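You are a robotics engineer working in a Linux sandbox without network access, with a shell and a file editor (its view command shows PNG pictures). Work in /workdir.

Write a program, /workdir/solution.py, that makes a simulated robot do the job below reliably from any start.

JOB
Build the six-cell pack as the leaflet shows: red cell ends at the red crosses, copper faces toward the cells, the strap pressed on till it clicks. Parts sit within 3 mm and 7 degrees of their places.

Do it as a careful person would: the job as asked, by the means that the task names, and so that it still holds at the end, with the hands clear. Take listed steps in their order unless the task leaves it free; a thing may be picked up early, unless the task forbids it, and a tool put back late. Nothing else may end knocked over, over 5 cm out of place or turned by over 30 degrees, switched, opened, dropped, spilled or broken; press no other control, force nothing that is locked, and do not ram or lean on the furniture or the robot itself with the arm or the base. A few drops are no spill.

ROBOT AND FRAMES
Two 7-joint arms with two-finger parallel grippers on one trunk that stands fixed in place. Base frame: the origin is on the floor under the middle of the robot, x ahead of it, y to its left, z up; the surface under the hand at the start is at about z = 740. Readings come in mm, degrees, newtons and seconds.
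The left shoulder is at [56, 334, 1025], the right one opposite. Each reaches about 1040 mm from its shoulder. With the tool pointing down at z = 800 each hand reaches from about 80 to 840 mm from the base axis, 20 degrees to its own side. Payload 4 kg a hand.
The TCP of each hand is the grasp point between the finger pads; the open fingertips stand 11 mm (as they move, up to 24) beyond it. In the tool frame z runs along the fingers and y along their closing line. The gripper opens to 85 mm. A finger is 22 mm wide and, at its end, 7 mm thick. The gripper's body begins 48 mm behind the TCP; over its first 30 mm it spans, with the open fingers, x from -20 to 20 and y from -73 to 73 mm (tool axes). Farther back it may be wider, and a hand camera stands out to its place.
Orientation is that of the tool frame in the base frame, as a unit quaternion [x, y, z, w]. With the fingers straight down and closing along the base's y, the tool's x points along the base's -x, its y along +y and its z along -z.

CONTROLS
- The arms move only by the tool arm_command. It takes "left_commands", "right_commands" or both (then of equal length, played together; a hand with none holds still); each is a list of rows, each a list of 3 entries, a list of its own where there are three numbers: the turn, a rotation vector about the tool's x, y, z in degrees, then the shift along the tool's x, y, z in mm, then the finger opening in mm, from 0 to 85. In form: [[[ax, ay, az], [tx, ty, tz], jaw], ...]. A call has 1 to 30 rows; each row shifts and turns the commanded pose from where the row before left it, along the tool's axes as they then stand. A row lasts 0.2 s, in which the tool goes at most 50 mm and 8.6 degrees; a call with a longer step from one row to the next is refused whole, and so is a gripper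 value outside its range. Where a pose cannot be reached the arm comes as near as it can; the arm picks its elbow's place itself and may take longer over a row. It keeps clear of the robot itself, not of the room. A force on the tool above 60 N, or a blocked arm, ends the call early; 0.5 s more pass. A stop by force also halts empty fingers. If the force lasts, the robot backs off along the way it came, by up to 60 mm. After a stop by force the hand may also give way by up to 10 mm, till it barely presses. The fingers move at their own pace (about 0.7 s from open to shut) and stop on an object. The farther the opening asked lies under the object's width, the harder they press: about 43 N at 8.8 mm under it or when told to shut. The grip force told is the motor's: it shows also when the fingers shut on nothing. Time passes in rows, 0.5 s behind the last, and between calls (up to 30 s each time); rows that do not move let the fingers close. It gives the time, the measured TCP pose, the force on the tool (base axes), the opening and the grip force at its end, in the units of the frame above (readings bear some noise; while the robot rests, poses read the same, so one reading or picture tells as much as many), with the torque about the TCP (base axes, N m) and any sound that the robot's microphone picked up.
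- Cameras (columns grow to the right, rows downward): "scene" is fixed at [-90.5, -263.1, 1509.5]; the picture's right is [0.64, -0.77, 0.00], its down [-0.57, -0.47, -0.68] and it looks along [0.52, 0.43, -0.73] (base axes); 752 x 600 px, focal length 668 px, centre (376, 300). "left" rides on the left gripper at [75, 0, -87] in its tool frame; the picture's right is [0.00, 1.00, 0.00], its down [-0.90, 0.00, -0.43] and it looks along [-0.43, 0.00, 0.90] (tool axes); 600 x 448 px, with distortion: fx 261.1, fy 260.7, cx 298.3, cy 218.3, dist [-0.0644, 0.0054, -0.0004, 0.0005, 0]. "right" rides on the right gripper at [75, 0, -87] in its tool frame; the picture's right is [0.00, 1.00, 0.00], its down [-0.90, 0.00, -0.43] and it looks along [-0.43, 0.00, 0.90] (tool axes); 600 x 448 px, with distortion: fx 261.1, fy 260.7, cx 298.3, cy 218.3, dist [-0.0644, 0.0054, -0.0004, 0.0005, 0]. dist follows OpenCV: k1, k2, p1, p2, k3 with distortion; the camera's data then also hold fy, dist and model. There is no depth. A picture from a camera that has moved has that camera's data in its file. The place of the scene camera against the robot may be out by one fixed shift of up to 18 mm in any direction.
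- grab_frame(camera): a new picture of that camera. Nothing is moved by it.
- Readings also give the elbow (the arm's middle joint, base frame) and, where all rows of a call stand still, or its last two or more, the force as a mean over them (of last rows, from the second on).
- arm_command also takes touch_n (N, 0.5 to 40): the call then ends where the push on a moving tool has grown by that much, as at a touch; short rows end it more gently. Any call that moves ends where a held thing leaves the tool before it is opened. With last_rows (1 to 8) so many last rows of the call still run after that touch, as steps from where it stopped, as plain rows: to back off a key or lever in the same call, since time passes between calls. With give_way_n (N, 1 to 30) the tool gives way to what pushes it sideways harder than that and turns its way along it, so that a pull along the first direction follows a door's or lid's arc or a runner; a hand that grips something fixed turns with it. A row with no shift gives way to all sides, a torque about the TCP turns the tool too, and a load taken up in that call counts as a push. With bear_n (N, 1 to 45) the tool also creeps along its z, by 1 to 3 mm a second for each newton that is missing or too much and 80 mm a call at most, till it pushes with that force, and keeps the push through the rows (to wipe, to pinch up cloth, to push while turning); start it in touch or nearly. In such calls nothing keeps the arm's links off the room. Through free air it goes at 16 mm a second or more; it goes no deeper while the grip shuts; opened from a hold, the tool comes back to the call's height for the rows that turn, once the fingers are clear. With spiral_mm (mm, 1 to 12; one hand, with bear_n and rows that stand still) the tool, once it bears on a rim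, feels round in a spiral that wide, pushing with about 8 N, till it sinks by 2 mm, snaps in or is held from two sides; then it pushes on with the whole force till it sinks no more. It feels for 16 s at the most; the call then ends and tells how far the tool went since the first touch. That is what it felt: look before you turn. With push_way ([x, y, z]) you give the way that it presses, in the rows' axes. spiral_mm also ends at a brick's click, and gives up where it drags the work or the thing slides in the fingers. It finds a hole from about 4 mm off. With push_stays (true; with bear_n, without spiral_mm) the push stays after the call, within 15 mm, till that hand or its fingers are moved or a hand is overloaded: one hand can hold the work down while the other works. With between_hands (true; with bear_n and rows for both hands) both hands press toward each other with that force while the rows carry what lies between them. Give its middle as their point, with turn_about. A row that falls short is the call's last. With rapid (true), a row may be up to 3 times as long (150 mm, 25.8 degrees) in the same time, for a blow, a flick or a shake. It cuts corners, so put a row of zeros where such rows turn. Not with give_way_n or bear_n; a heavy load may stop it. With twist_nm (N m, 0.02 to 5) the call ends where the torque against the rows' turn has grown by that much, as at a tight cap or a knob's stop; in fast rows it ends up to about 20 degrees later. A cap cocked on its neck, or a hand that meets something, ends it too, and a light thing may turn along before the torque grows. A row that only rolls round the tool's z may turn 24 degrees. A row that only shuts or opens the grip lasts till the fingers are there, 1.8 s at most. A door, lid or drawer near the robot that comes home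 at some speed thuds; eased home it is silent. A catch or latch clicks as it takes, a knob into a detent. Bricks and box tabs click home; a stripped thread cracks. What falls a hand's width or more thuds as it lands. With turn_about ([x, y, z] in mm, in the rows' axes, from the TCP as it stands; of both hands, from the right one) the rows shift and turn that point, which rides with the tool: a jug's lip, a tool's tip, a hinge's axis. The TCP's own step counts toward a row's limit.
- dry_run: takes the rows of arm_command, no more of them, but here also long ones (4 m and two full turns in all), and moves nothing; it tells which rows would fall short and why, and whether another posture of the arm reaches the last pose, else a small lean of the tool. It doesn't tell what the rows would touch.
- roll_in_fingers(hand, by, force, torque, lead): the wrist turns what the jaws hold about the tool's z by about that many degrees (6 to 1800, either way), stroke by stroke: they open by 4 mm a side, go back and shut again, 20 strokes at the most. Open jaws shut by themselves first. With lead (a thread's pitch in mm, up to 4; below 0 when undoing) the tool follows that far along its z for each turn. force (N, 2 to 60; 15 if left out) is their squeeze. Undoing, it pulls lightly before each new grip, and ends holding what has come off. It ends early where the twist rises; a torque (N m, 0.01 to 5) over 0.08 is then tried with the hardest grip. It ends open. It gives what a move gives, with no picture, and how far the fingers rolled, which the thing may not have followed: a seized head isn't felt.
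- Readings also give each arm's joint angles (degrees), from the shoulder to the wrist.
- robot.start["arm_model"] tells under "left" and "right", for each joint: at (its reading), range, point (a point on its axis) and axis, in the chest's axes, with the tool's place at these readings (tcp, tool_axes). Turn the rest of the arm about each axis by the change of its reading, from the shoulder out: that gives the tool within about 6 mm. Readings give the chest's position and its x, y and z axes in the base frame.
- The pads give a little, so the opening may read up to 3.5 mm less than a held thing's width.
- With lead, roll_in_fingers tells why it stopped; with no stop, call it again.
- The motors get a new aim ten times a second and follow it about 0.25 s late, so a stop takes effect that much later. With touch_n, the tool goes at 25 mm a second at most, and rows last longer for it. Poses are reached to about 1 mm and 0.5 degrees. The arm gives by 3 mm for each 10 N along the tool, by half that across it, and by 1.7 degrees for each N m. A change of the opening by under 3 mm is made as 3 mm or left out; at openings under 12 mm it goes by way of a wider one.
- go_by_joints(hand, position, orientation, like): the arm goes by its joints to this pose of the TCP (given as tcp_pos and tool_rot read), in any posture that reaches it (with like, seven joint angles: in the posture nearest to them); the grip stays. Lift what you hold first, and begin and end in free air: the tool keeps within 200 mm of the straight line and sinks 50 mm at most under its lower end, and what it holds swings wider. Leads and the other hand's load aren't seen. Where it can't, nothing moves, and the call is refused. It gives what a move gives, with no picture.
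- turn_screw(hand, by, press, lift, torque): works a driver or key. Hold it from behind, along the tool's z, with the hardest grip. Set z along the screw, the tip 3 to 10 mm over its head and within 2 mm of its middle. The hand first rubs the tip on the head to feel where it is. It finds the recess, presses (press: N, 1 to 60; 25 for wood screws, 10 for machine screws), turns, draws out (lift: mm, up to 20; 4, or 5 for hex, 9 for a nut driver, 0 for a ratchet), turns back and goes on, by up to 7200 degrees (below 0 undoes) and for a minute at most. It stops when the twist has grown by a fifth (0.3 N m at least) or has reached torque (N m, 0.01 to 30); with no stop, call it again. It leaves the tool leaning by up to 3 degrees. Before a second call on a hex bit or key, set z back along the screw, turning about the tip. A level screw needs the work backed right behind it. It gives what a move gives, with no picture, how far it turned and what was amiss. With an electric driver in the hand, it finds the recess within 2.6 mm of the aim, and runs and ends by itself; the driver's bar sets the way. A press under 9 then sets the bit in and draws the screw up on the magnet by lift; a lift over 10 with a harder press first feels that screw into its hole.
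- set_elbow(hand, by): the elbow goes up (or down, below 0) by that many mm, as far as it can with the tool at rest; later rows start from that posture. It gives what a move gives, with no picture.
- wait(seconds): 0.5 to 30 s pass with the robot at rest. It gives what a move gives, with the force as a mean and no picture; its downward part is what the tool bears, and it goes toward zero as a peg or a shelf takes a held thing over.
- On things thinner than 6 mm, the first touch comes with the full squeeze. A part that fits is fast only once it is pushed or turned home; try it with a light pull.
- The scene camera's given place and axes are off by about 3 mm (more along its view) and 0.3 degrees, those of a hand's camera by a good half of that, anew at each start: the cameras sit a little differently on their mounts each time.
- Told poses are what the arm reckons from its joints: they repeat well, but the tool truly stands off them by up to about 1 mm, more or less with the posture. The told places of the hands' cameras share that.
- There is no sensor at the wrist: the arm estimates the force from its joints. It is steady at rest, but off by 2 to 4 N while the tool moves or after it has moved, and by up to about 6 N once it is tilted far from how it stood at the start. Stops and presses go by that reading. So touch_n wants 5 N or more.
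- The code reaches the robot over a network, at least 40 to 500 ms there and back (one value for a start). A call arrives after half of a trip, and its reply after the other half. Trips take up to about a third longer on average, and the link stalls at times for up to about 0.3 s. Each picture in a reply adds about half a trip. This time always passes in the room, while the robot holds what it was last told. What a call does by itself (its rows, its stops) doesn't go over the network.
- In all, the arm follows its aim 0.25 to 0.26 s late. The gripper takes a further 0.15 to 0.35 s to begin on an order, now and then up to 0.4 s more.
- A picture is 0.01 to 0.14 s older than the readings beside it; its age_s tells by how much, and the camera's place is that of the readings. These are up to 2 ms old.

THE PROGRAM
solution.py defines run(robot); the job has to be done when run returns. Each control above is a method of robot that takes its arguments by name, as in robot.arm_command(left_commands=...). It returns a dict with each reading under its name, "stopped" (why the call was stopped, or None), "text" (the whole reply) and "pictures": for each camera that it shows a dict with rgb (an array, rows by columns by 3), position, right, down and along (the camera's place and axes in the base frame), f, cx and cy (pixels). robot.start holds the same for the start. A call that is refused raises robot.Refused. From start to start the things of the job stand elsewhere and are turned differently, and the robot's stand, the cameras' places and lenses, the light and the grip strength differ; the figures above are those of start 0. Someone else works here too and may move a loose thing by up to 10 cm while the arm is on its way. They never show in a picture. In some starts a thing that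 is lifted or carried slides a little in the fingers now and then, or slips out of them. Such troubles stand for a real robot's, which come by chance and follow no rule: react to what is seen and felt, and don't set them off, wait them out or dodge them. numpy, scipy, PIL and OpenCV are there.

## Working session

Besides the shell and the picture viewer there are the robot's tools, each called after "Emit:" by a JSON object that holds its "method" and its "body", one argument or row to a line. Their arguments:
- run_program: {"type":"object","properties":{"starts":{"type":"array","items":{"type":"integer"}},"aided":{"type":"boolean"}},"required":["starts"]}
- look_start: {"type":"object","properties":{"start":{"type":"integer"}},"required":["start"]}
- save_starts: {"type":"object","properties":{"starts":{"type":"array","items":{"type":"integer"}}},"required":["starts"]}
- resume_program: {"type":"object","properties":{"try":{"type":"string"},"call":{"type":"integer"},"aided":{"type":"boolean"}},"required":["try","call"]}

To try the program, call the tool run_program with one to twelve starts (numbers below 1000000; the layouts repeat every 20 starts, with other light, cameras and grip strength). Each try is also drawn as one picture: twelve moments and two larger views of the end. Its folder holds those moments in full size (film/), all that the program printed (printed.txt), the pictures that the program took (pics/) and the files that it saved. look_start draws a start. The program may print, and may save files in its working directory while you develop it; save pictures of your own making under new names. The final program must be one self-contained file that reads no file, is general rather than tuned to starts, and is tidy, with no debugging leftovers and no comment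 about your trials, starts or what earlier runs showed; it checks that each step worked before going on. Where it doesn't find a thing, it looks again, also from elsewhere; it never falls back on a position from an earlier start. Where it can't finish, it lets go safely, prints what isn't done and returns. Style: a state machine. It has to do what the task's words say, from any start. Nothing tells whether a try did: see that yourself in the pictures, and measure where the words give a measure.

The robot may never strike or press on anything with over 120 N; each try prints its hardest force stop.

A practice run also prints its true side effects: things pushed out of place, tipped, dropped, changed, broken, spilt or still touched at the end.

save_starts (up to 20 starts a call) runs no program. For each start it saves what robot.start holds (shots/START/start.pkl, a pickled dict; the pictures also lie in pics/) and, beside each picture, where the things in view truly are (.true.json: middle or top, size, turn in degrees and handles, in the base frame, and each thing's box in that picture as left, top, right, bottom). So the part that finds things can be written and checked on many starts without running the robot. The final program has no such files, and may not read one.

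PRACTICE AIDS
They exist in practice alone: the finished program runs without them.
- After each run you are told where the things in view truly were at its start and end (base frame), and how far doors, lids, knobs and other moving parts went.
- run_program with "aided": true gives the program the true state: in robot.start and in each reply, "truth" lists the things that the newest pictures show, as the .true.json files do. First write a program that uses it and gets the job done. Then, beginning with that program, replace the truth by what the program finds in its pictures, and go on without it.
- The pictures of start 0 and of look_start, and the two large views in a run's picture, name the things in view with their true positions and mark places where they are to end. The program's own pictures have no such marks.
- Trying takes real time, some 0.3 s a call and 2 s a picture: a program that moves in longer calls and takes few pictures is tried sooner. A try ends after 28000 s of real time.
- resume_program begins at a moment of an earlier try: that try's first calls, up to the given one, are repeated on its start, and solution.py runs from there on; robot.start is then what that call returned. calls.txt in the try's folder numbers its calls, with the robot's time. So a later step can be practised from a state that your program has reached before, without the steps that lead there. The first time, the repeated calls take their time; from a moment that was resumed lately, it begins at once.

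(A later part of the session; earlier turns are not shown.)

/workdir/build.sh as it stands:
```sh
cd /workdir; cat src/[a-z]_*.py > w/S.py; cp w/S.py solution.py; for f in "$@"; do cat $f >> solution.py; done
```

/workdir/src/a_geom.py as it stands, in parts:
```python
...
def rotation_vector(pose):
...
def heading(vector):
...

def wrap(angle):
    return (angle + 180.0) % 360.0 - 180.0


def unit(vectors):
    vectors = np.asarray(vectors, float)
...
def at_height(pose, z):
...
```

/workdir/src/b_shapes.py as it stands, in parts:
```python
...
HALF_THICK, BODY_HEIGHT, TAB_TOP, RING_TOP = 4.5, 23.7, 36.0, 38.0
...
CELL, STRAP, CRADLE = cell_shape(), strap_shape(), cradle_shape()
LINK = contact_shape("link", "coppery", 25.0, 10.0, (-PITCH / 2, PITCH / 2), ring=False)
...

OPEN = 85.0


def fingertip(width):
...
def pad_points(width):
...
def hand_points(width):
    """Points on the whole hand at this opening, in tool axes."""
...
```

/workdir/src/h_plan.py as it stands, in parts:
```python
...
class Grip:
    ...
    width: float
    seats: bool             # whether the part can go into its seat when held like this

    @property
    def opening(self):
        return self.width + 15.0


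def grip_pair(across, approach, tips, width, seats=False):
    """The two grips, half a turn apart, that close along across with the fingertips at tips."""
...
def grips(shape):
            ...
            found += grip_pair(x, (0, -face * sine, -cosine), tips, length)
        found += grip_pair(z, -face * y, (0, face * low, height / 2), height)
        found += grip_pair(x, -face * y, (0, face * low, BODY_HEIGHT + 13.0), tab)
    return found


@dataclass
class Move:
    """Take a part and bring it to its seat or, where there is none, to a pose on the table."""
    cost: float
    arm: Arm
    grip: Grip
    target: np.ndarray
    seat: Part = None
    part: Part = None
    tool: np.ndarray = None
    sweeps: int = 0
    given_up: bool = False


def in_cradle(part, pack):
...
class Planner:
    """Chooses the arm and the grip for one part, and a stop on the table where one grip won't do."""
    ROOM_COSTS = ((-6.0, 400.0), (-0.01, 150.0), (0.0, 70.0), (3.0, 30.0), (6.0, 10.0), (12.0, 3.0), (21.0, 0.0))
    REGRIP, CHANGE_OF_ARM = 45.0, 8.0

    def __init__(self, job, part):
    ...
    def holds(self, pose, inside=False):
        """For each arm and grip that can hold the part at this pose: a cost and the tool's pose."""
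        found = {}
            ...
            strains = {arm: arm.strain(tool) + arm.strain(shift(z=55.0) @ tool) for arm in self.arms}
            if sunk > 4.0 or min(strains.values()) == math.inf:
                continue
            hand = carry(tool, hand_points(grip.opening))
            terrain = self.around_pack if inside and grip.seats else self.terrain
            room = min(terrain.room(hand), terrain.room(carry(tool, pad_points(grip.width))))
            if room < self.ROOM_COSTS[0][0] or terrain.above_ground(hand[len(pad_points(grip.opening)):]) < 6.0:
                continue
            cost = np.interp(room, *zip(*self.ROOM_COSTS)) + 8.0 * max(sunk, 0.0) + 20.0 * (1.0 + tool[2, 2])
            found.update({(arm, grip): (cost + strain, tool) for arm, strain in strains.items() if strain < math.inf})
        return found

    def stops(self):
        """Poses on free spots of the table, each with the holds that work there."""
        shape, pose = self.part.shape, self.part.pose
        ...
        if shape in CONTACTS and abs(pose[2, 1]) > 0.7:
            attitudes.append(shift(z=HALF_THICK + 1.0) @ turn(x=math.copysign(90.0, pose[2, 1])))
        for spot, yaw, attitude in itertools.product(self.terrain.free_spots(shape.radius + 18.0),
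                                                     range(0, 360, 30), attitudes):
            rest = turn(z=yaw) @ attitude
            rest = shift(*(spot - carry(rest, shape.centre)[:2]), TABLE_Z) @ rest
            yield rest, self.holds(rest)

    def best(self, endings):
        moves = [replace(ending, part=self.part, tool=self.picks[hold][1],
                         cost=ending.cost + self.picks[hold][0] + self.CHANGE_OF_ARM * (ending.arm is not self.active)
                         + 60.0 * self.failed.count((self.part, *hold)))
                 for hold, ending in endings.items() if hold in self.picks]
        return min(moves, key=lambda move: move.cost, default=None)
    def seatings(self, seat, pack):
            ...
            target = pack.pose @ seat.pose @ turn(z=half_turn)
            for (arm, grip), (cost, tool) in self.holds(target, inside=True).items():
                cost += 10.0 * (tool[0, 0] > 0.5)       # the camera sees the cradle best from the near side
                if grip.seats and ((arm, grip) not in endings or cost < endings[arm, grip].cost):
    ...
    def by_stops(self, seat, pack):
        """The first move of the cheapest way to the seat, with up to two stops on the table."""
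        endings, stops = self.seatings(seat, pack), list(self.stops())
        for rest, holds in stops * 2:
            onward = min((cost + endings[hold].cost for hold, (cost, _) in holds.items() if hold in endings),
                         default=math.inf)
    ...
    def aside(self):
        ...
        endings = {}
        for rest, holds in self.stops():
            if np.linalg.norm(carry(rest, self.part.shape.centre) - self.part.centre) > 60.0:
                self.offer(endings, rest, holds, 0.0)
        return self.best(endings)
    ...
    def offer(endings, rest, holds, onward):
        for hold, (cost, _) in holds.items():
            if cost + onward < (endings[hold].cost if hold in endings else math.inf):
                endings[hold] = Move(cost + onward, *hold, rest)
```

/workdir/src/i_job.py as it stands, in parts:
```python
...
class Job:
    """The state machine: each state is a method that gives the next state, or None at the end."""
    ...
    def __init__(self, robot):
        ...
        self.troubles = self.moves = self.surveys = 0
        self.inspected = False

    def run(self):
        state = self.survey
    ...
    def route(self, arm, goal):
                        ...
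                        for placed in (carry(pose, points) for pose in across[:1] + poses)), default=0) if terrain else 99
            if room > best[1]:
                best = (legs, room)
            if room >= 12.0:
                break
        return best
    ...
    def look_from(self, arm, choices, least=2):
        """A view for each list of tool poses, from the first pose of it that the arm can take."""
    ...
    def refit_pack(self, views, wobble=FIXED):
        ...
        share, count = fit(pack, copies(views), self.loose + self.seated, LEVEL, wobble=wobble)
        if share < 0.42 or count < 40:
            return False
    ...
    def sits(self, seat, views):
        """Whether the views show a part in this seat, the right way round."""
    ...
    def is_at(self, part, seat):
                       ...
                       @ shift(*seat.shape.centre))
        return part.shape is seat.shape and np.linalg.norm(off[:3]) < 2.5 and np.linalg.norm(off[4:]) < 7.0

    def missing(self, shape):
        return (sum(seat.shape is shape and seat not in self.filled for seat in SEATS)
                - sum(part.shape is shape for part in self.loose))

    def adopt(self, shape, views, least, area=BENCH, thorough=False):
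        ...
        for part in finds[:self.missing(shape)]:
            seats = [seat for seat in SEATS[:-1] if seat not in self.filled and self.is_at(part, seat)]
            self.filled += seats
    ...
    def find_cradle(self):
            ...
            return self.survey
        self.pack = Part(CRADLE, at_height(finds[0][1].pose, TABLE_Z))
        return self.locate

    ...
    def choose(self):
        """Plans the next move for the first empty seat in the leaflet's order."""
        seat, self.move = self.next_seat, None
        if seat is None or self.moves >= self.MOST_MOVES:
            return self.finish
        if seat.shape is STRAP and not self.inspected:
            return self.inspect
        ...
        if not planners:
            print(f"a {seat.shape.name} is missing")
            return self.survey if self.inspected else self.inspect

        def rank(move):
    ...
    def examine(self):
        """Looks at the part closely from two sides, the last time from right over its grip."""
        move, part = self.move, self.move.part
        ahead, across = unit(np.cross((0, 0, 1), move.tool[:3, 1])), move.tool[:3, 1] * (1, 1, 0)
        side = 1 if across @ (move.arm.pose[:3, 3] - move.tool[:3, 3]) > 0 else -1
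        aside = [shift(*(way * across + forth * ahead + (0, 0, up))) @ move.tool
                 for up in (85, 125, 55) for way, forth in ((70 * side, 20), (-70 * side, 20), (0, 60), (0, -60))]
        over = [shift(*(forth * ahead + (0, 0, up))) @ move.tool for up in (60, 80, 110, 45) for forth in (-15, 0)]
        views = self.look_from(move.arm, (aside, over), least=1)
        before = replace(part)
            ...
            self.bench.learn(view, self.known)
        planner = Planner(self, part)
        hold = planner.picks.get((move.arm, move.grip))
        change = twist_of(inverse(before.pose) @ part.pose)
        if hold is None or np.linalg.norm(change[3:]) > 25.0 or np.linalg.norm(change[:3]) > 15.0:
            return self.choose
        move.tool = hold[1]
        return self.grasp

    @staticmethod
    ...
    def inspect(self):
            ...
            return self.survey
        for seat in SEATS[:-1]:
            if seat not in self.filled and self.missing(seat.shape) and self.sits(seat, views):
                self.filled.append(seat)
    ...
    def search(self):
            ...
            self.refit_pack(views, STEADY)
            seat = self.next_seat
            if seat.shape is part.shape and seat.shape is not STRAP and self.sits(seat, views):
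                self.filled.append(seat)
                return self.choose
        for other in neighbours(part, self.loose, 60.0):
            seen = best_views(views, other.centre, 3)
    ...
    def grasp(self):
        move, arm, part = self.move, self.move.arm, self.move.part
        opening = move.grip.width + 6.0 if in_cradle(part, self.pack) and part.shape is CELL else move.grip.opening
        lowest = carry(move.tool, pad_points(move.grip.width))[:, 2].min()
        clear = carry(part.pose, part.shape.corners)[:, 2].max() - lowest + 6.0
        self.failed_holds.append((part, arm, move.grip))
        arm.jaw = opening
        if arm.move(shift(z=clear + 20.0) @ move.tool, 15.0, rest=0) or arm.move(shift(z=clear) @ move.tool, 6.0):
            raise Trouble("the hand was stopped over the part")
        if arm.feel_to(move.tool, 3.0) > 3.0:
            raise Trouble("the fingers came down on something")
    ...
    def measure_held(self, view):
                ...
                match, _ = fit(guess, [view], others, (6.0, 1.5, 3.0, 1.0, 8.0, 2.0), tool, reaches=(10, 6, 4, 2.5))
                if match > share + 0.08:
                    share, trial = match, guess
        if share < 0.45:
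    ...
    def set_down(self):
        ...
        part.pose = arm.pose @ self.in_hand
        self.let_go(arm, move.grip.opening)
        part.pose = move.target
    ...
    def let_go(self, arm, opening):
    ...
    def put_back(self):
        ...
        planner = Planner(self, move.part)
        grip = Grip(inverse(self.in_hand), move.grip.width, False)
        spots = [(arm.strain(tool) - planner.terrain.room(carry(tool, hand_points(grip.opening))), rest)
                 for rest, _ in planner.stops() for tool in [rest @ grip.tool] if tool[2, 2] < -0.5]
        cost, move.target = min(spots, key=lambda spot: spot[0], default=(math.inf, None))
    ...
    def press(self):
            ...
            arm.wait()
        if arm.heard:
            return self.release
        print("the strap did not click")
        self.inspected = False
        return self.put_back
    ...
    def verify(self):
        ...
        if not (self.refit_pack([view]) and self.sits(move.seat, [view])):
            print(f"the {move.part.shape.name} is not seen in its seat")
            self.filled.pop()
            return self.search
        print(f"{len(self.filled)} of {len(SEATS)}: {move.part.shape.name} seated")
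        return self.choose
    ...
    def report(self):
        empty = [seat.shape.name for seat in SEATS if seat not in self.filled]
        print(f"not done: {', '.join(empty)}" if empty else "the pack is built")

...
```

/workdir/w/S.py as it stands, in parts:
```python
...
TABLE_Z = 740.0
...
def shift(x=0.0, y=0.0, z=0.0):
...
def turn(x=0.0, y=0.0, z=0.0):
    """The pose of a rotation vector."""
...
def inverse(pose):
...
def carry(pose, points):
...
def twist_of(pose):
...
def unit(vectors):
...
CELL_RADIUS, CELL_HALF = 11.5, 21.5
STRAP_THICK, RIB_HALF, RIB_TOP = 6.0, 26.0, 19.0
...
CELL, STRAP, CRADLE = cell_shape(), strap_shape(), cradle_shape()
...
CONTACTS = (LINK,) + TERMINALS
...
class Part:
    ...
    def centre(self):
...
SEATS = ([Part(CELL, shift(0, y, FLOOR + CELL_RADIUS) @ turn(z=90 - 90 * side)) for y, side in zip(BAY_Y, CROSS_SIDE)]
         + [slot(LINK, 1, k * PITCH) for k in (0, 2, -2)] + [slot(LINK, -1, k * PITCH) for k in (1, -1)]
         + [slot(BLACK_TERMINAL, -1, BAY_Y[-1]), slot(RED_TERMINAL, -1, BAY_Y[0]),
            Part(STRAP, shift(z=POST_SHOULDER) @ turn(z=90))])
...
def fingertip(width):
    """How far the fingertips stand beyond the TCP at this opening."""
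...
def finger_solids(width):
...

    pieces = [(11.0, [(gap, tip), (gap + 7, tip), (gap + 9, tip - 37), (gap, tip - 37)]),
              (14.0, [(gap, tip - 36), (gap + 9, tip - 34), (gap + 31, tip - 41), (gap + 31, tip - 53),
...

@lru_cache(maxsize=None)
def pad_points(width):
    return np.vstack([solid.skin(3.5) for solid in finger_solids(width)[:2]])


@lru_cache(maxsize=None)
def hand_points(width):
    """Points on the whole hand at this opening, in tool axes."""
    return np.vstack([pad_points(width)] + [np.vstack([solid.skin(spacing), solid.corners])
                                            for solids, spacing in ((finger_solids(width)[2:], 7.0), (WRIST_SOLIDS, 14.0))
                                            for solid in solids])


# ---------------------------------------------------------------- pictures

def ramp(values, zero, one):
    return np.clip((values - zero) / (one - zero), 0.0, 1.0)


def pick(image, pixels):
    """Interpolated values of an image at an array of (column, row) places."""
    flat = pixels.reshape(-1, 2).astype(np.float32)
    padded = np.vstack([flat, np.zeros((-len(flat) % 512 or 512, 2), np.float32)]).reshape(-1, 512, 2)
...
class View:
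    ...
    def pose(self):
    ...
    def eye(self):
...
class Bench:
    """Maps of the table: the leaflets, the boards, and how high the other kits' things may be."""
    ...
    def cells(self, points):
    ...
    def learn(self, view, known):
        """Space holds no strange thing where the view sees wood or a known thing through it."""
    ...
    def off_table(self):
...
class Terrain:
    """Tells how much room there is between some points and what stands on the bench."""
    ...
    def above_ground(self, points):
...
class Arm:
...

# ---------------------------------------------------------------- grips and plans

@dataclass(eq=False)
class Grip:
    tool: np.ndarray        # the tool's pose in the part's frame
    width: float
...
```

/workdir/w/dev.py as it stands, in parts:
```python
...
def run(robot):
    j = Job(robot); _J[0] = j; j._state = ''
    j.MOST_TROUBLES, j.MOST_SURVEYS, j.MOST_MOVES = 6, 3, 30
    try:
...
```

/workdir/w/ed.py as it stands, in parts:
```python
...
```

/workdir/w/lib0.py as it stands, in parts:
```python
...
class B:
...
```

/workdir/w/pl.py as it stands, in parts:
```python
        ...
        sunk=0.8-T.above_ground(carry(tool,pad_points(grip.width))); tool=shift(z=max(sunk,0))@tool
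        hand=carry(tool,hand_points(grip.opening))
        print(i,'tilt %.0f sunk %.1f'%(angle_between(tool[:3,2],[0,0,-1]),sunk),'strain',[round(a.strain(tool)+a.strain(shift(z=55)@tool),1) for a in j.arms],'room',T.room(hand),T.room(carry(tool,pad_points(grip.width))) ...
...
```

Emit:
{"method": "resume_program", "body": {
  "try": "017_start58",
  "call": 343
}}

```text
start 58: the program ran to its end; ended at 573 s after 30 calls; force stops 0; side effects: none; picture: runs/021_start58/film.png
truly, at the start (base frame, mm): green cell middle [394.0, 95.0, 759.0], turned -87.0 degrees; green cell middle [396.0, 49.0, 759.0], turned -87.0 degrees; green cell middle [399.0, 3.0, 759.0], turned -87.0 degrees; green cell middle [402.0, -43.0, 759.0], turned -87.0 degrees; green cell middle [404.0, -88.0, 759.0], turned -87.0 degrees; green cell middle [407.0, -131.0, 759.0], turned -87.0 degrees; cell link middle [372.0, 232.0, 758.0], turned 179.0 degrees; cell link middle [495.0, 130.0, 758.0], turned -117.0 degrees; cell link middle [349.0, 196.0, 745.0], turned 66.0 degrees; cell link middle [558.0, 144.0, 764.0], turned 82.0 degrees; cell link middle [532.0, -317.0, 758.0], turned -160.0 degrees; red terminal middle [238.0, -50.0, 759.0], turned -170.0 degrees; black terminal middle [482.0, -273.0, 759.0], turned -14.0 degrees; cell strap middle [279.0, 86.0, 749.0], turned -62.0 degrees; tall blue damper stay middle [550.0, 291.0, 774.0], turned -90.0 degrees; aerial tube middle [486.0, 289.0, 797.0], turned -90.0 degrees
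truly, at the end (base frame, mm): green cell middle [512.0, 56.0, 756.0], turned 91.0 degrees; green cell middle [512.0, 29.0, 756.0], turned -89.0 degrees; green cell middle [512.0, 2.0, 756.0], turned 91.0 degrees; green cell middle [512.0, -24.0, 756.0], turned -90.0 degrees; green cell middle [513.0, -52.0, 756.0], turned 91.0 degrees; cell link middle [485.0, 16.0, 763.0], turned -89.0 degrees; cell link middle [540.0, 43.0, 763.0], turned 90.0 degrees; cell link middle [349.0, 196.0, 745.0], turned 66.0 degrees; cell link middle [541.0, -65.0, 763.0], turned 90.0 degrees; cell link middle [540.0, -11.0, 763.0], turned 90.0 degrees; red terminal middle [238.0, -50.0, 759.0], turned -170.0 degrees; black terminal middle [482.0, -273.0, 759.0], turned -14.0 degrees; cell strap middle [279.0, 86.0, 749.0], turned -62.0 degrees; strap thumb nut middle [390.0, 289.0, 754.0], turned -90.0 degrees; body post middle [438.0, 289.0, 778.0], turned -90.0 degrees; link board middle [472.0, 185.0, 746.0], turned -90.0 degrees
start [58.8, 77.4, -57.1, 66.4, 90.3, 98.9, 36.1] elbow [279.0, 16.0, 1122.1] model None [341. 200. 771.] [ 0.62 -0.25 -0.75] 570.5
1.0 -1.0
{'stopped': None, 'text': 'right hand would fall short: row 1, 2, 3, 4 (row 1: the arm would meet the other arm; short by 35.0 mm and 0.0 degrees; another posture of the arm reaches the last pose)', 'right hand would fall short': 'row 1, 2, 3, 4 (row 1: the arm would meet the other arm; short by 35.0 mm and 0.0 degrees; another posture of the arm reaches the last pose)', 'pictures': {}}
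[[341.0, 200.0, 771.0], [339.0, 111.0, 910.0], [339.0, 111.0, 910.0]] True
[[341.0, 200.0, 810.0], [339.0, 111.0, 910.0], [339.0, 111.0, 910.0]] False
[[341.0, 200.0, 835.0], [339.0, 111.0, 910.0], [339.0, 111.0, 910.0]] False
[[341.0, 200.0, 865.0], [339.0, 111.0, 910.0], [339.0, 111.0, 910.0]] False
[[341.0, 200.0, 905.0], [339.0, 111.0, 910.0], [339.0, 111.0, 910.0]] False
[[341.0, 200.0, 950.0], [339.0, 111.0, 950.0], [339.0, 111.0, 910.0]] False
[[341.0, 200.0, 1000.0], [339.0, 111.0, 1000.0], [339.0, 111.0, 910.0]] False
[[341.0, 200.0, 771.0], [278.0, 80.0, 930.0], [309.0, 63.0, 930.0], [339.0, 111.0, 910.0], [339.0, 111.0, 910.0]] True
[[341.0, 200.0, 810.0], [278.0, 80.0, 930.0], [309.0, 63.0, 930.0], [339.0, 111.0, 910.0], [339.0, 111.0, 910.0]] False
[[341.0, 200.0, 835.0], [278.0, 80.0, 930.0], [309.0, 63.0, 930.0], [339.0, 111.0, 910.0], [339.0, 111.0, 910.0]] False
[[341.0, 200.0, 865.0], [278.0, 80.0, 930.0], [309.0, 63.0, 930.0], [339.0, 111.0, 910.0], [339.0, 111.0, 910.0]] False
[[341.0, 200.0, 905.0], [278.0, 80.0, 930.0], [309.0, 63.0, 930.0], [339.0, 111.0, 910.0], [339.0, 111.0, 910.0]] False
[[341.0, 200.0, 950.0], [278.0, 80.0, 950.0], [309.0, 63.0, 950.0], [339.0, 111.0, 950.0], [339.0, 111.0, 910.0]] False
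[[341.0, 200.0, 1000.0], [278.0, 80.0, 1000.0], [309.0, 63.0, 1000.0], [339.0, 111.0, 1000.0], [339.0, 111.0, 910.0]] False
23 True; 22 False; 23 False; 24 False; 25 False; 26 False; 27 False; 26 True; 26 False; 27 False; 28 False; 29 False; 30 False; 31 False; {'stopped': None, 'text': 'right hand would fall short: row 1 (row 1: joint 4 at its end (1 is at the shoulder); short by 483.0 mm and 26.0 degrees; no clear posture reaches the last pose from here)', 'right hand would fall short': 'row 1 (row 1: joint 4 at its end (1 is at the shoulder); short by 483.0 mm and 26.0 degrees; no clear posture reaches the last pose from here)', 'pictures': {}}
```

```bash
cd /workdir/w; python - <<'E'
from ed import sub
P='src/h_plan.py'
sub(P,'''    seats: bool             # whether the part can go into its seat when held like this

    @property
    def opening(self):
        return self.width + 15.0
''','''    seats: bool             # whether the part can go into its seat when held like this
''')
sub(P,'''        found += grip_pair(z, -face * y, (0, face * low, height / 2), height)
        found += grip_pair(x, -face * y, (0, face * low, BODY_HEIGHT + 13.0), tab)
    return found
''','''        found += grip_pair(z, -face * y, (0, face * low, height / 2), height)
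        found += grip_pair(x, -face * y, (0, face * low, BODY_HEIGHT + 13.0), tab)
    for face, end in itertools.product((1, -1), (1, -1) if shape is LINK else ()):
        found += grip_pair(z, -face * y, (end * (tab / 2 + 13.0), face * low, BODY_HEIGHT / 2), BODY_HEIGHT)
    return found


@dataclass
class Hold:
    cost: float
    tool: np.ndarray
    opening: float
''')
sub(P,'''    tool: np.ndarray = None
    sweeps''','''    hold: Hold = None
    sweeps''')
sub(P,'''    REGRIP, CHANGE_OF_ARM = 45.0, 8.0
''','''    SINK_COSTS = ((0.0, 0.0), (4.0, 32.0), (6.0, 140.0))
    OPENINGS = ((WIDE, 0.0), (7.0, 15.0))       # how much wider than the part, and the cost of it
    REGRIP, CHANGE_OF_ARM = 45.0, 8.0
''')
sub(P,'''        """For each arm and grip that can hold the part at this pose: a cost and the tool's pose."""''','''        """The holds on the part at this pose, by arm and grip."""''')
sub(P,'''            if sunk > 4.0 or min(strains.values()) == math.inf:
                continue
            hand = carry(tool, hand_points(grip.opening))
            terrain = self.around_pack if inside and grip.seats else self.terrain
            room = min(terrain.room(hand), terrain.room(carry(tool, pad_points(grip.width))))
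            if room < self.ROOM_COSTS[0][0] or terrain.above_ground(hand[len(pad_points(grip.opening)):]) < 6.0:
                continue
            cost = np.interp(room, *zip(*self.ROOM_COSTS)) + 8.0 * max(sunk, 0.0) + 20.0 * (1.0 + tool[2, 2])
            found.update({(arm, grip): (cost + strain, tool) for arm, strain in strains.items() if strain < math.inf})
        return found
''','''            if sunk > self.SINK_COSTS[-1][0] or min(strains.values()) == math.inf:
                continue
            cost, opening = self.opening(tool, grip.width, self.around_pack if inside and grip.seats else self.terrain)
            cost += np.interp(sunk, *zip(*self.SINK_COSTS)) + 20.0 * (1.0 + tool[2, 2])
            found.update({(arm, grip): Hold(cost + strain, tool, opening)
                          for arm, strain in strains.items() if cost + strain < math.inf})
        return found

    def opening(self, tool, width, terrain):
        """The cost of the hand's tight room at this pose, and the opening with which it is least."""
        best, shut = (math.inf, None), terrain.room(carry(tool, pad_points(width)))
        for wider, cost in self.OPENINGS:
            if cost < best[0]:
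                hand = carry(tool, hand_points(width + wider))
                if terrain.above_ground(hand[len(pad_points(width + wider)):]) >= 6.0:
                    cost += np.interp(min(terrain.room(hand), shut), *zip(*self.ROOM_COSTS), left=math.inf)
                    best = (cost, width + wider) if cost < best[0] else best
        return best
''')
sub(P,'''            attitudes.append(shift(z=HALF_THICK + 1.0) @ turn(x=math.copysign(90.0, pose[2, 1])))
''','''            lying = turn(x=90.0 if pose[2, 1] > 0 else -96.0)       # face down, it rests on its copper and its tab
            attitudes.append(shift(z=-carry(lying, shape.corners)[:, 2].min()) @ lying)
''')
sub(P,'''        moves = [replace(ending, part=self.part, tool=self.picks[hold][1],
                         cost=ending.cost + self.picks[hold][0] + self.CHANGE_OF_ARM * (ending.arm is not self.active)
                         + 60.0 * self.failed.count((self.part, *hold)))
                 for hold, ending in endings.items() if hold in self.picks]''','''        moves = [replace(ending, part=self.part, hold=self.picks[key],
                         cost=ending.cost + self.picks[key].cost + self.CHANGE_OF_ARM * (ending.arm is not self.active)
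                         + 60.0 * self.failures(*key))
                 for key, ending in endings.items() if key in self.picks]''')
sub(P,'''    def best(self, endings):''','''    def failures(self, arm, grip):
        return sum((who, how) == (arm, grip) and np.linalg.norm(place - self.part.centre) < 8.0
                   for who, how, place in self.failed)

    def best(self, endings):''')
sub(P,'''            for (arm, grip), (cost, tool) in self.holds(target, inside=True).items():
                cost += 10.0 * (tool[0, 0] > 0.5)       # the camera sees the cradle best from the near side''','''            for (arm, grip), hold in self.holds(target, inside=True).items():
                cost = hold.cost + 10.0 * (hold.tool[0, 0] > 0.5)       # the cradle shows best from the near side''')
sub(P,'''min((cost + endings[hold].cost for hold, (cost, _) in holds.items() if hold in endings),''','''min((hold.cost + endings[key].cost for key, hold in holds.items() if key in endings),''')
sub(P,'''        for hold, (cost, _) in holds.items():
            if cost + onward < (endings[hold].cost if hold in endings else math.inf):
                endings[hold] = Move(cost + onward, *hold, rest)''','''        for key, hold in holds.items():
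            if hold.cost + onward < (endings[key].cost if key in endings else math.inf):
                endings[key] = Move(hold.cost + onward, *key, rest)''')
sub('src/b_shapes.py','''OPEN = 85.0
''','''OPEN = 85.0
WIDE = 15.0     # by how much the jaws open beyond a part's width, where there is room
''')

J='src/i_job.py'
sub(J,'''            if room > best[1]:
                best = (legs, room)
            if room >= 12.0:
                break''','''            if room > best[1] and arm.is_free(sum(legs, [])):
                best = (legs, room)
            if best[1] >= 12.0:
                break''')
sub(J,'''        if share < 0.42 or count < 40:''','''        if share < 0.45 or count < 40:''')
sub(J,'''        move, part = self.move, self.move.part
        ahead, across = unit(np.cross((0, 0, 1), move.tool[:3, 1])), move.tool[:3, 1] * (1, 1, 0)
        side = 1 if across @ (move.arm.pose[:3, 3] - move.tool[:3, 3]) > 0 else -1
        aside = [shift(*(way * across + forth * ahead + (0, 0, up))) @ move.tool
''','''        move, arm, part, tool = self.move, self.move.arm, self.move.part, self.move.hold.tool
        self.failed_holds.append((arm, move.grip, part.centre))
        ahead, across = unit(np.cross((0, 0, 1), tool[:3, 1])), tool[:3, 1] * (1, 1, 0)
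        side = 1 if across @ (arm.pose[:3, 3] - tool[:3, 3]) > 0 else -1
        aside = [shift(*(way * across + forth * ahead + (0, 0, up))) @ tool
''')
sub(J,'''(0, 0, up))) @ move.tool for up in (60, 80, 110, 45) for forth in (-15, 0)]
        views = self.look_from(move.arm, (aside, over), least=1)''','''(0, 0, up))) @ tool for up in (60, 80, 110, 45) for forth in (-15, 0)]
        views = self.look_from(arm, (aside, over), least=1)''')
sub(J,'''        planner = Planner(self, part)
        hold = planner.picks.get((move.arm, move.grip))
        change = twist_of(inverse(before.pose) @ part.pose)
        if hold is None or np.linalg.norm(change[3:]) > 25.0 or np.linalg.norm(change[:3]) > 15.0:
            return self.choose
        move.tool = hold[1]
        return self.grasp
''','''        planned, move.hold = move.hold, Planner(self, part).picks.get((arm, move.grip))
        change = twist_of(inverse(before.pose) @ part.pose)
        if (move.hold is None or move.hold.cost > planned.cost + 100.0
                or np.linalg.norm(change[3:]) > 25.0 or np.linalg.norm(change[:3]) > 15.0):
            self.failed_holds.pop()
            return self.choose
        lifted = shift(z=50.0) @ move.hold.tool
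        return self.grasp if arm.is_free([lifted, move.hold.tool, lifted]) else self.choose
''')
sub(J,'''        move, arm, part = self.move, self.move.arm, self.move.part
        opening = move.grip.width + 6.0 if in_cradle(part, self.pack) and part.shape is CELL else move.grip.opening
        lowest = carry(move.tool, pad_points(move.grip.width))[:, 2].min()
        clear = carry(part.pose, part.shape.corners)[:, 2].max() - lowest + 6.0
        self.failed_holds.append((part, arm, move.grip))
        arm.jaw = opening
        if arm.move(shift(z=clear + 20.0) @ move.tool, 15.0, rest=0) or arm.move(shift(z=clear) @ move.tool, 6.0):
            raise Trouble("the hand was stopped over the part")
        if arm.feel_to(move.tool, 3.0) > 3.0:''','''        move, arm, part, tool = self.move, self.move.arm, self.move.part, self.move.hold.tool
        opening = move.grip.width + 6.0 if in_cradle(part, self.pack) and part.shape is CELL else move.hold.opening
        lowest = carry(tool, pad_points(move.grip.width))[:, 2].min()
        clear = carry(part.pose, part.shape.corners)[:, 2].max() - lowest + 6.0
        arm.jaw = opening
        if arm.move(shift(z=clear + 20.0) @ tool, 15.0, rest=0) or arm.move(shift(z=clear) @ tool, 6.0):
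            raise Trouble("the hand was stopped over the part")
        if arm.feel_to(tool, 3.0) > 3.0:''')
sub(J,'self.let_go(arm, move.grip.opening)','self.let_go(arm, move.grip.width + WIDE)')
sub(J,'''        grip = Grip(inverse(self.in_hand), move.grip.width, False)
        spots = [(arm.strain(tool) - planner.terrain.room(carry(tool, hand_points(grip.opening))), rest)
                 for rest, _ in planner.stops() for tool in [rest @ grip.tool] if tool[2, 2] < -0.5]''','''        hand = hand_points(move.grip.width + WIDE)
        spots = [(arm.strain(tool) - planner.terrain.room(carry(tool, hand)) + 40.0 * tool[2, 2], rest)
                 for rest in planner.stops() for tool in [rest @ inverse(self.in_hand)] if tool[2, 2] < -0.5]''')
sub(P,'''        """Poses on free spots of the table, each with the holds that work there."""''','''        """Poses of the part on free spots of the table."""''')
sub(P,'''            rest = shift(*(spot - carry(rest, shape.centre)[:2]), TABLE_Z) @ rest
            yield rest, self.holds(rest)''','''            yield shift(*(spot - carry(rest, shape.centre)[:2]), TABLE_Z) @ rest''')
sub(P,'''self.seatings(seat, pack), list(self.stops())''','''self.seatings(seat, pack), [(rest, self.holds(rest)) for rest in self.stops()]''')
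sub(P,'''        for rest, holds in self.stops():
            if np.linalg.norm(carry(rest, self.part.shape.centre) - self.part.centre) > 60.0:
                self.offer(endings, rest, holds, 0.0)''','''        for rest in self.stops():
            if np.linalg.norm(carry(rest, self.part.shape.centre) - self.part.centre) > 60.0:
                self.offer(endings, rest, self.holds(rest), 0.0)''')
E
cd ..; bash build.sh; cd w; python lint.py; sed -i 's/grip.opening/(grip.width+15)/g' pl.py; cat >> pl.py <<'E'
    import time; t=time.time(); m=pl.by_stops(j.next_seat,j.pack); print(time.time()-t, m and (m.cost,m.arm.name,grips(part.shape).index(m.grip),m.hold.opening,m.target.round(1)))
E
python pl.py 017_start48 83 96 82 | tail -15
```

```text
undefined {}
attr? {}
unused ['wrap']
long [360, 423, 730, 1436, 1543, 1593, 1616, 1824] lines 1933
7 tilt 37 sunk 4.6 strain [inf, np.float64(14.0)] room -26.577301172328475 3.0 above 27.3
8 tilt 5 sunk 5.0 strain [inf, 4.7] room -21.01107057663819 12.0 above 36.8
9 tilt 5 sunk 5.0 strain [inf, 4.7] room -21.01107057663819 12.0 above 36.8
10 tilt 5 sunk 3.7 strain [inf, 4.9] room 3.0 6.0 above 36.2
11 tilt 5 sunk 3.7 strain [inf, 4.9] room 3.0 6.0 above 36.2
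12 tilt 5 sunk 4.3 strain [inf, 6.0] room -24.43944405025354 0.0 above 34.7
13 tilt 5 sunk 4.3 strain [inf, 6.0] room -24.43944405025354 0.0 above 34.7
24 tilt 5 sunk 0.2 strain [inf, 6.3] room 12.0 21.0 above 36.1
25 tilt 5 sunk 0.2 strain [inf, 6.3] room 12.0 21.0 above 36.1
26 tilt 5 sunk 5.4 strain [inf, 2.6] room 0.0 6.0 above 35.4
27 tilt 5 sunk 5.4 strain [inf, 2.6] room 0.0 6.0 above 35.4
1.5516722202301025 (np.float64(158.07875897079887), 'left', 24, 38.7, array([[-9.000e-01, -0.000e+00,  5.000e-01,  3.310e+02],
       [ 5.000e-01, -0.000e+00,  9.000e-01, -2.166e+02],
       [ 0.000e+00,  1.000e+00,  0.000e+00,  7.445e+02],
       [ 0.000e+00,  0.000e+00,  0.000e+00,  1.000e+00]]))
```

```bash
cd /workdir/w; python - <<'E'
from ed import sub
J='src/i_job.py'
sub('src/a_geom.py','''def wrap(angle):
    return (angle + 180.0) % 360.0 - 180.0


''','')
sub(J,'''        self.inspected = False

    def run''','''        self.inspected = self.clicked = False

    def run''')
sub(J,'''    @property
    def next_seat(self):
        return next((seat for seat in SEATS if seat not in self.filled), None)
''','''    @property
    def empty(self):
        return [seat for seat in SEATS if seat not in self.filled]

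    @property
    def fillable(self):
        """The empty seats in which a part counts as seated when it is seen there: the strap has to click."""
        return [seat for seat in self.empty if seat.shape is not STRAP or self.clicked]
''')
sub(J,'''        return part.shape is seat.shape and np.linalg.norm(off[:3]) < 2.5 and np.linalg.norm(off[4:]) < 7.0
''','''        if seat.shape is STRAP:
            return part.shape is STRAP and np.linalg.norm(off[:3]) < (10.0 if self.clicked else 2.5)
        return part.shape is seat.shape and np.linalg.norm(off[:3]) < 2.5 and np.linalg.norm(off[4:]) < 7.0
''')
sub(J,'''        return (sum(seat.shape is shape and seat not in self.filled for seat in SEATS)
                - sum(part.shape is shape for part in self.loose))
''','''        return sum(seat.shape is shape for seat in self.empty) - sum(part.shape is shape for part in self.loose)
''')
sub(J,'''[seat for seat in SEATS[:-1] if seat not in self.filled and self.is_at(part, seat)]''','''[seat for seat in self.fillable if self.is_at(part, seat)]''')
sub(J,'''        self.pack = Part(CRADLE, at_height(finds[0][1].pose, TABLE_Z))
''','''        if self.calibrated:
            finds.sort(key=lambda found: 0.002 * np.linalg.norm(found[1].centre - self.pack.centre) - found[0])
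        self.pack = Part(CRADLE, at_height(finds[0][1].pose, TABLE_Z))
''')
sub(J,'''        seat, self.move = self.next_seat, None
        if seat is None or self.moves >= self.MOST_MOVES:
            return self.finish
''','''        self.move = None
        if not self.empty or self.moves >= self.MOST_MOVES:
            return self.finish
        seat = self.empty[0]
''')
sub(J,'''            print(f"a {seat.shape.name} is missing")
''','''            print(f"a {seat.shape.name} is missing")
            self.strangers = []
''')
sub(J,'''        for seat in SEATS[:-1]:
            if seat not in self.filled and self.missing(seat.shape) and self.sits(seat, views):''','''        for seat in self.fillable:
            if self.missing(seat.shape) and self.sits(seat, views):''')
sub(J,'''            seat = self.next_seat
            if seat.shape is part.shape and seat.shape is not STRAP and self.sits(seat, views):
                self.filled.append(seat)
                return self.choose
''','''            for seat in self.fillable[:1]:
                if seat.shape is part.shape and self.sits(seat, views):
                    self.filled.append(seat)
                    return self.choose
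''')
sub(J,'''        if arm.heard:
            return self.release
''','''        if arm.heard:
            self.clicked = True
            return self.release
''')
sub(J,'''            print(f"the {move.part.shape.name} is not seen in its seat")
''','''            print(f"the {move.part.shape.name} is not seen in its seat")
            if move.part.shape is STRAP:
                return self.inspect
''')
sub(J,'''        empty = [seat.shape.name for seat in SEATS if seat not in self.filled]
        print(f"not done: {', '.join(empty)}" if empty else "the pack is built")''','''        print(f"not done: {', '.join(seat.shape.name for seat in self.empty)}" if self.empty else "the pack is built")''')
sub(J,'''                if match > share + 0.08:
                    share, trial = match, guess''','''                match -= 0.012 * np.linalg.norm(rotation_vector(inverse(part.pose) @ guess.pose)).clip(max=15.0)
                if match > share + 0.08:
                    share, trial = match, guess''')
E
cd ..; bash build.sh; cd w; python lint.py; sed -i 's/j.next_seat/j.empty[0]/' pl.py; cat > mc.py <<'E'
"""random lying / standing links and terminals on logged benches: how often no plan"""
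import sys,types,time
from rv import *
from multiprocessing import Pool
def one(run):
    rng=np.random.default_rng(int(run.split('start')[1]))
    ns=[n for n in range(1,40) if pickle.load(open('/workdir/runs/%s/v%03d.pkl'%(run,n),'rb'))['state'] in('survey','calibrate')]
    last=lv(run,max(ns)+1); views=[lv(run,k) for k in range(1,15)]
    for v in views: v.camera.correction=np.eye(4)
    st=pickle.load(open('/workdir/shots/%d/start.pkl'%(int(run.split('start')[1])%20),'rb'))
    j=Job(types.SimpleNamespace(start=st)); j.bench=Bench(views); j.pack=Part(CRADLE,last.d['pack']); j.loose=last.loose
    for v in views: j.bench.learn(v,j.known)
    j.filled=SEATS[:10]; j.loose=[p for p in j.loose if p.shape not in(CELL,LINK)]
    T=Terrain(j.bench,j.known); out=[]; base=list(j.loose)
    while len(out)<40:
        att=[np.eye(4),turn(x=90),turn(x=-96)][len(out)%3]
        pose=turn(z=rng.uniform(0,360))@att; c=carry(pose,LINK.corners)
        pose=shift(rng.uniform(230,690),rng.uniform(-340,340),TABLE_Z-c[:,2].min())@pose
        pts=carry(pose,LINK.core); g=T.ground[j.bench.cells(pts)]
        if T.room(pts)<6 or 0<g.mean()<7.9 or j.bench.off_table()[j.bench.cells(pts)].any(): continue
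        part=Part(LINK,shift(z=g.max())@pose); j.loose=base+[part]
        pl=Planner(j,part); m=pl.direct(SEATS[10],j.pack)
        if not m or m.cost>90: m=pl.by_stops(SEATS[10],j.pack)
        out.append((run,len(out)%3,part.centre.round().tolist(),round(heading(pose[:3,0])),m.cost if m else 999,len(pl.picks),T.room(pts)))
    return out
runs=['017_start%d'%k for k in (42,43,47,48,50,52,58)]
with Pool(2) as P: R=sum(P.map(one,runs),[])
for k in range(3):
    c=np.array([r[4] for r in R if r[1]==k]); print(k,len(c),np.percentile(c,[10,50,75,90,95]).round(),(c==999).sum())
for r in R:
    if r[4]>300: print(r)
E
time python mc.py
```

```text
undefined {}
attr? {}
unused []
long [356, 419, 726, 1437, 1545, 1597, 1622, 1831] lines 1942
0 98 [ 11.  27.  43. 226. 999.] 9
1 91 [ 79. 126. 161. 453. 999.] 9
2 91 [ 81. 134. 167. 999. 999.] 10
('017_start42', 0, [274.0, 323.0, 758.0], -109, 999, 0, 21.0)
('017_start42', 2, [467.0, -294.0, 745.0], 82, 999, 0, 21.0)
('017_start42', 0, [676.0, 267.0, 758.0], 128, 999, 0, 21.0)
('017_start42', 1, [299.0, 304.0, 746.0], -148, 999, 0, 12.0)
('017_start42', 2, [658.0, -236.0, 745.0], -63, 999, 0, 6.0)
('017_start42', 1, [262.0, 281.0, 746.0], -83, 999, 0, 21.0)
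('017_start42', 1, [625.0, -249.0, 746.0], 44, 999, 0, 12.0)
('017_start42', 1, [221.0, -270.0, 746.0], -77, 999, 0, 21.0)
('017_start42', 2, [268.0, -315.0, 745.0], 55, 999, 0, 21.0)
('017_start42', 1, [236.0, -227.0, 746.0], -54, 999, 0, 21.0)
('017_start42', 0, [294.0, 313.0, 758.0], -23, 999, 0, 21.0)
('017_start43', 0, [251.0, -327.0, 758.0], -125, 999, 0, 21.0)
('017_start43', 1, [373.0, 289.0, 746.0], 1, np.float64(453.18508455394715), 2, 6.0)
('017_start43', 1, [665.0, 87.0, 746.0], -23, np.float64(372.0283376852071), 2, 21.0)
('017_start43', 2, [289.0, -288.0, 745.0], 154, 999, 0, 21.0)
('017_start43', 0, [234.0, 236.0, 758.0], 110, 999, 0, 21.0)
('017_start43', 1, [235.0, -242.0, 746.0], -130, 999, 0, 21.0)
('017_start43', 1, [279.0, 326.0, 746.0], 141, 999, 0, 12.0)
('017_start43', 1, [673.0, 257.0, 746.0], -167, 999, 0, 6.0)
('017_start47', 0, [273.0, 302.0, 758.0], 154, 999, 0, 21.0)
('017_start47', 2, [354.0, 323.0, 745.0], -33, 999, 0, 21.0)
('017_start47', 2, [271.0, 256.0, 745.0], 66, 999, 0, 21.0)
('017_start48', 0, [371.0, -326.0, 758.0], -94, np.float64(436.488736237506), 1, 12.0)
('017_start48', 1, [354.0, 336.0, 746.0], -170, 999, 0, 21.0)
('017_start50', 2, [272.0, -273.0, 745.0], 118, 999, 0, 21.0)
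('017_start50', 2, [698.0, -311.0, 745.0], -50, np.float64(310.51830281152615), 1, 12.0)
('017_start50', 2, [393.0, -317.0, 745.0], 124, 999, 0, 21.0)
('017_start52', 0, [266.0, 329.0, 758.0], 42, 999, 0, 21.0)
('017_start58', 0, [331.0, 314.0, 758.0], -115, 999, 0, 6.0)
('017_start58', 2, [655.0, -201.0, 745.0], -10, 999, 0, 6.0)
('017_start58', 2, [678.0, 293.0, 745.0], -31, 999, 0, 12.0)
('017_start58', 0, [261.0, 304.0, 758.0], 100, 999, 0, 21.0)
real	2m19.299s
user	4m4.852s
sys	0m0.782s
```

```bash
cd /workdir/w; python - <<'E'
from ed import sub
P='src/h_plan.py'
sub(P,'''    seats: bool             # whether the part can go into its seat when held like this
''','''    seats: bool             # whether the part can go into its seat when held like this
    cost: float = 0.0
''')
sub(P,'''@lru_cache(maxsize=None)
def grips(shape):
    x, y, z = np.eye(3)
    if shape is CELL:
        return grip_pair(x, -z, (0, 0, -4.5), 2 * CELL_HALF, True) + grip_pair(y, -z, (0, 0, -6), 2 * CELL_RADIUS)
    if shape is STRAP:
        tips = (0, 0, STRAP_THICK + 1.5)
        return grip_pair(x, -z, tips, 2 * RIB_HALF, True) + grip_pair(y, -z, tips, 8.0)
    length, tab = (np.ptp(solid.corners[:, 0]) for solid in shape.hull)
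    height, low, tips = shape.corners[:, 2].max(), 1.2 - HALF_THICK, (0, 0, BODY_HEIGHT + 2.0)
    found = grip_pair(x, -z, tips, tab, True) + grip_pair(y, -z, tips, 2 * HALF_THICK)
    for face in (1, -1):
        # Slanted grips on the body's ends clear the table both while the part lies and once it stands.
        for sine, cosine in ((math.sin(angle), math.cos(angle)) for angle in np.radians([35.0, 55.0, 90.0])):
            tips = (0, face * (low + 11.0 * cosine), 2.0 + 11.0 * sine)
            found += grip_pair(x, (0, -face * sine, -cosine), tips, length)
        found += grip_pair(z, -face * y, (0, face * low, height / 2), height)
        found += grip_pair(x, -face * y, (0, face * low, BODY_HEIGHT + 13.0), tab)
    for face, end in itertools.product((1, -1), (1, -1) if shape is LINK else ()):
        found += grip_pair(z, -face * y, (end * (tab / 2 + 13.0), face * low, BODY_HEIGHT / 2), BODY_HEIGHT)
    return found
''','''def square_grips(shape):
    """The grips that come square onto one of the part's faces."""
    x, y, z = np.eye(3)
    if shape is CELL:
        return grip_pair(x, -z, (0, 0, -4.5), 2 * CELL_HALF, True) + grip_pair(y, -z, (0, 0, -6), 2 * CELL_RADIUS)
    if shape is STRAP:
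        tips = (0, 0, STRAP_THICK + 1.5)
        return grip_pair(x, -z, tips, 2 * RIB_HALF, True) + grip_pair(y, -z, tips, 8.0)
    length, tab = (np.ptp(solid.corners[:, 0]) for solid in shape.hull)
    height, tips = shape.corners[:, 2].max(), (0, 0, BODY_HEIGHT + 2.0)
    found = grip_pair(x, -z, tips, tab, True) + grip_pair(y, -z, tips, 2 * HALF_THICK)
    for face in (1, -1):
        low = face * (TIP_GAP - HALF_THICK)
        found += grip_pair(x, -face * y, (0, low, PAD_HALF + 2.0), length)
        found += grip_pair(z, -face * y, (0, low, height / 2), height)
        found += grip_pair(x, -face * y, (0, low, BODY_HEIGHT + PAD_HALF + 2.0), tab)
        for end in (1, -1) if shape is LINK else ():
            found += grip_pair(z, -face * y, (end * (tab / 2 + PAD_HALF + 2.0), low, BODY_HEIGHT / 2), BODY_HEIGHT)
    return found


def slanted_grips(shape):
    """Grips on a link's or terminal's ends that clear the table both while it lies and once it stands."""
    found = []
    for face, angle in itertools.product((1, -1), np.radians([35.0, 55.0])):
        tips = (0, face * (TIP_GAP - HALF_THICK + PAD_HALF * math.cos(angle)), 2.0 + PAD_HALF * math.sin(angle))
        found += grip_pair((1, 0, 0), (0, -face * math.sin(angle), -math.cos(angle)), tips, np.ptp(shape.corners[:, 0]))
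    return found


def leaning(grip, angle):
    """The grip, tipped about its closing line with the fingertips' corners no deeper than before."""
    tips = shift(z=fingertip(grip.width))
    lift = shift(x=math.copysign(3.0, angle), z=-PAD_HALF * abs(math.sin(math.radians(angle))))
    return Grip(grip.tool @ tips @ lift @ turn(y=angle) @ inverse(tips), grip.width, False, cost=35.0)


@lru_cache(maxsize=None)
def grips(shape):
    square = square_grips(shape)
    return (square + (slanted_grips(shape) if shape in CONTACTS else [])
            + [leaning(grip, angle) for grip in square for angle in (-22.0, 22.0)])
''')
sub(P,'''# ---------------------------------------------------------------- grips and plans
''','''# ---------------------------------------------------------------- grips and plans

TIP_GAP = 1.2       # between the fingertips and the underside of a lying part

''')
sub(P,'cost += np.interp(sunk,','cost += grip.cost + np.interp(sunk,')
sub('src/b_shapes.py','OPEN = 85.0\n','OPEN, PAD_HALF = 85.0, 11.0\n')
sub('src/b_shapes.py','pieces = [(11.0, [','pieces = [(PAD_HALF, [')
E
cd ..; bash build.sh; cd w; python - <<'E'
from S import *
np.set_printoptions(precision=1,suppress=True)
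for sh in (LINK,CELL,STRAP):
  G=grips(sh); print(sh.name,len(G))
  for g in [G[0],G[2]]+([G[4],G[6]] if sh is LINK else []):
    for a in (0,22):
        t=leaning(g,a).tool if a else g.tool
        print(a,carry(t,[(-11,0,fingertip(g.width)),(11,0,fingertip(g.width))]).tolist().__repr__()[:0],carry(t,[(-11,0,fingertip(g.width)),(11,0,fingertip(g.width))]).ravel(), t[:3,2])
E
time python mc.py
```

```text
link 80
0  [  0.  -11.   25.7   0.   11.   25.7] [-0. -0. -1.]
22  [ 0.  -7.2 25.7  0.  13.2 33.9] [ 0.   0.4 -0.9]
0  [ 11.    0.   25.7 -11.    0.   25.7] [-0. -0. -1.]
22  [  7.2   0.   25.7 -13.2   0.   33.9] [-0.4  0.  -0.9]
0  [ 0.  -3.3 24.   0.  -3.3  2. ] [-0. -1. -0.]
22  [ 0.  -3.3 20.2  0.   4.9 -0.2] [ 0.  -0.9 -0.4]
0  [-11.   -3.3  18.   11.   -3.3  18. ] [-0. -1. -0.]
22  [-7.2 -3.3 18.  13.2  4.9 18. ] [ 0.4 -0.9  0. ]
cell 12
0  [  0.  -11.   -4.5   0.   11.   -4.5] [-0. -0. -1.]
22  [ 0.  -7.2 -4.5  0.  13.2  3.7] [ 0.   0.4 -0.9]
0  [ 11.   0.  -6. -11.   0.  -6.] [-0. -0. -1.]
22  [  7.2   0.   -6.  -13.2   0.    2.2] [-0.4  0.  -0.9]
strap 12
0  [  0.  -11.    7.5   0.   11.    7.5] [-0. -0. -1.]
22  [ 0.  -7.2  7.5  0.  13.2 15.7] [ 0.   0.4 -0.9]
0  [ 11.    0.    7.5 -11.    0.    7.5] [-0. -0. -1.]
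22  [  7.2   0.    7.5 -13.2   0.   15.7] [-0.4  0.  -0.9]
0 98 [ 11.  27.  43. 129. 152.] 3
1 91 [ 79. 126. 161. 209. 248.] 2
2 91 [ 81. 134. 167. 196. 211.] 1
('017_start42', 0, [274.0, 323.0, 758.0], -109, 999, 0, 21.0)
('017_start42', 2, [658.0, -236.0, 745.0], -63, 999, 0, 6.0)
('017_start42', 1, [625.0, -249.0, 746.0], 44, 999, 0, 12.0)
('017_start42', 0, [294.0, 313.0, 758.0], -23, 999, 0, 21.0)
('017_start43', 1, [373.0, 289.0, 746.0], 1, np.float64(453.18508455394715), 2, 6.0)
('017_start43', 1, [279.0, 326.0, 746.0], 141, 999, 0, 12.0)
('017_start52', 0, [266.0, 329.0, 758.0], 42, 999, 0, 21.0)
real	3m31.852s
user	6m19.434s
sys	0m0.531s
```

```bash
cd /workdir; sed -i 's/= 6, 3, 30/= 10, 4, 45/' w/dev.py; bash build.sh w/dev.py; python w/lint.py
```

```text
undefined {}
attr? {}
unused []
long [356, 419, 726, 1462, 1570, 1622, 1647, 1856] lines 1967
```

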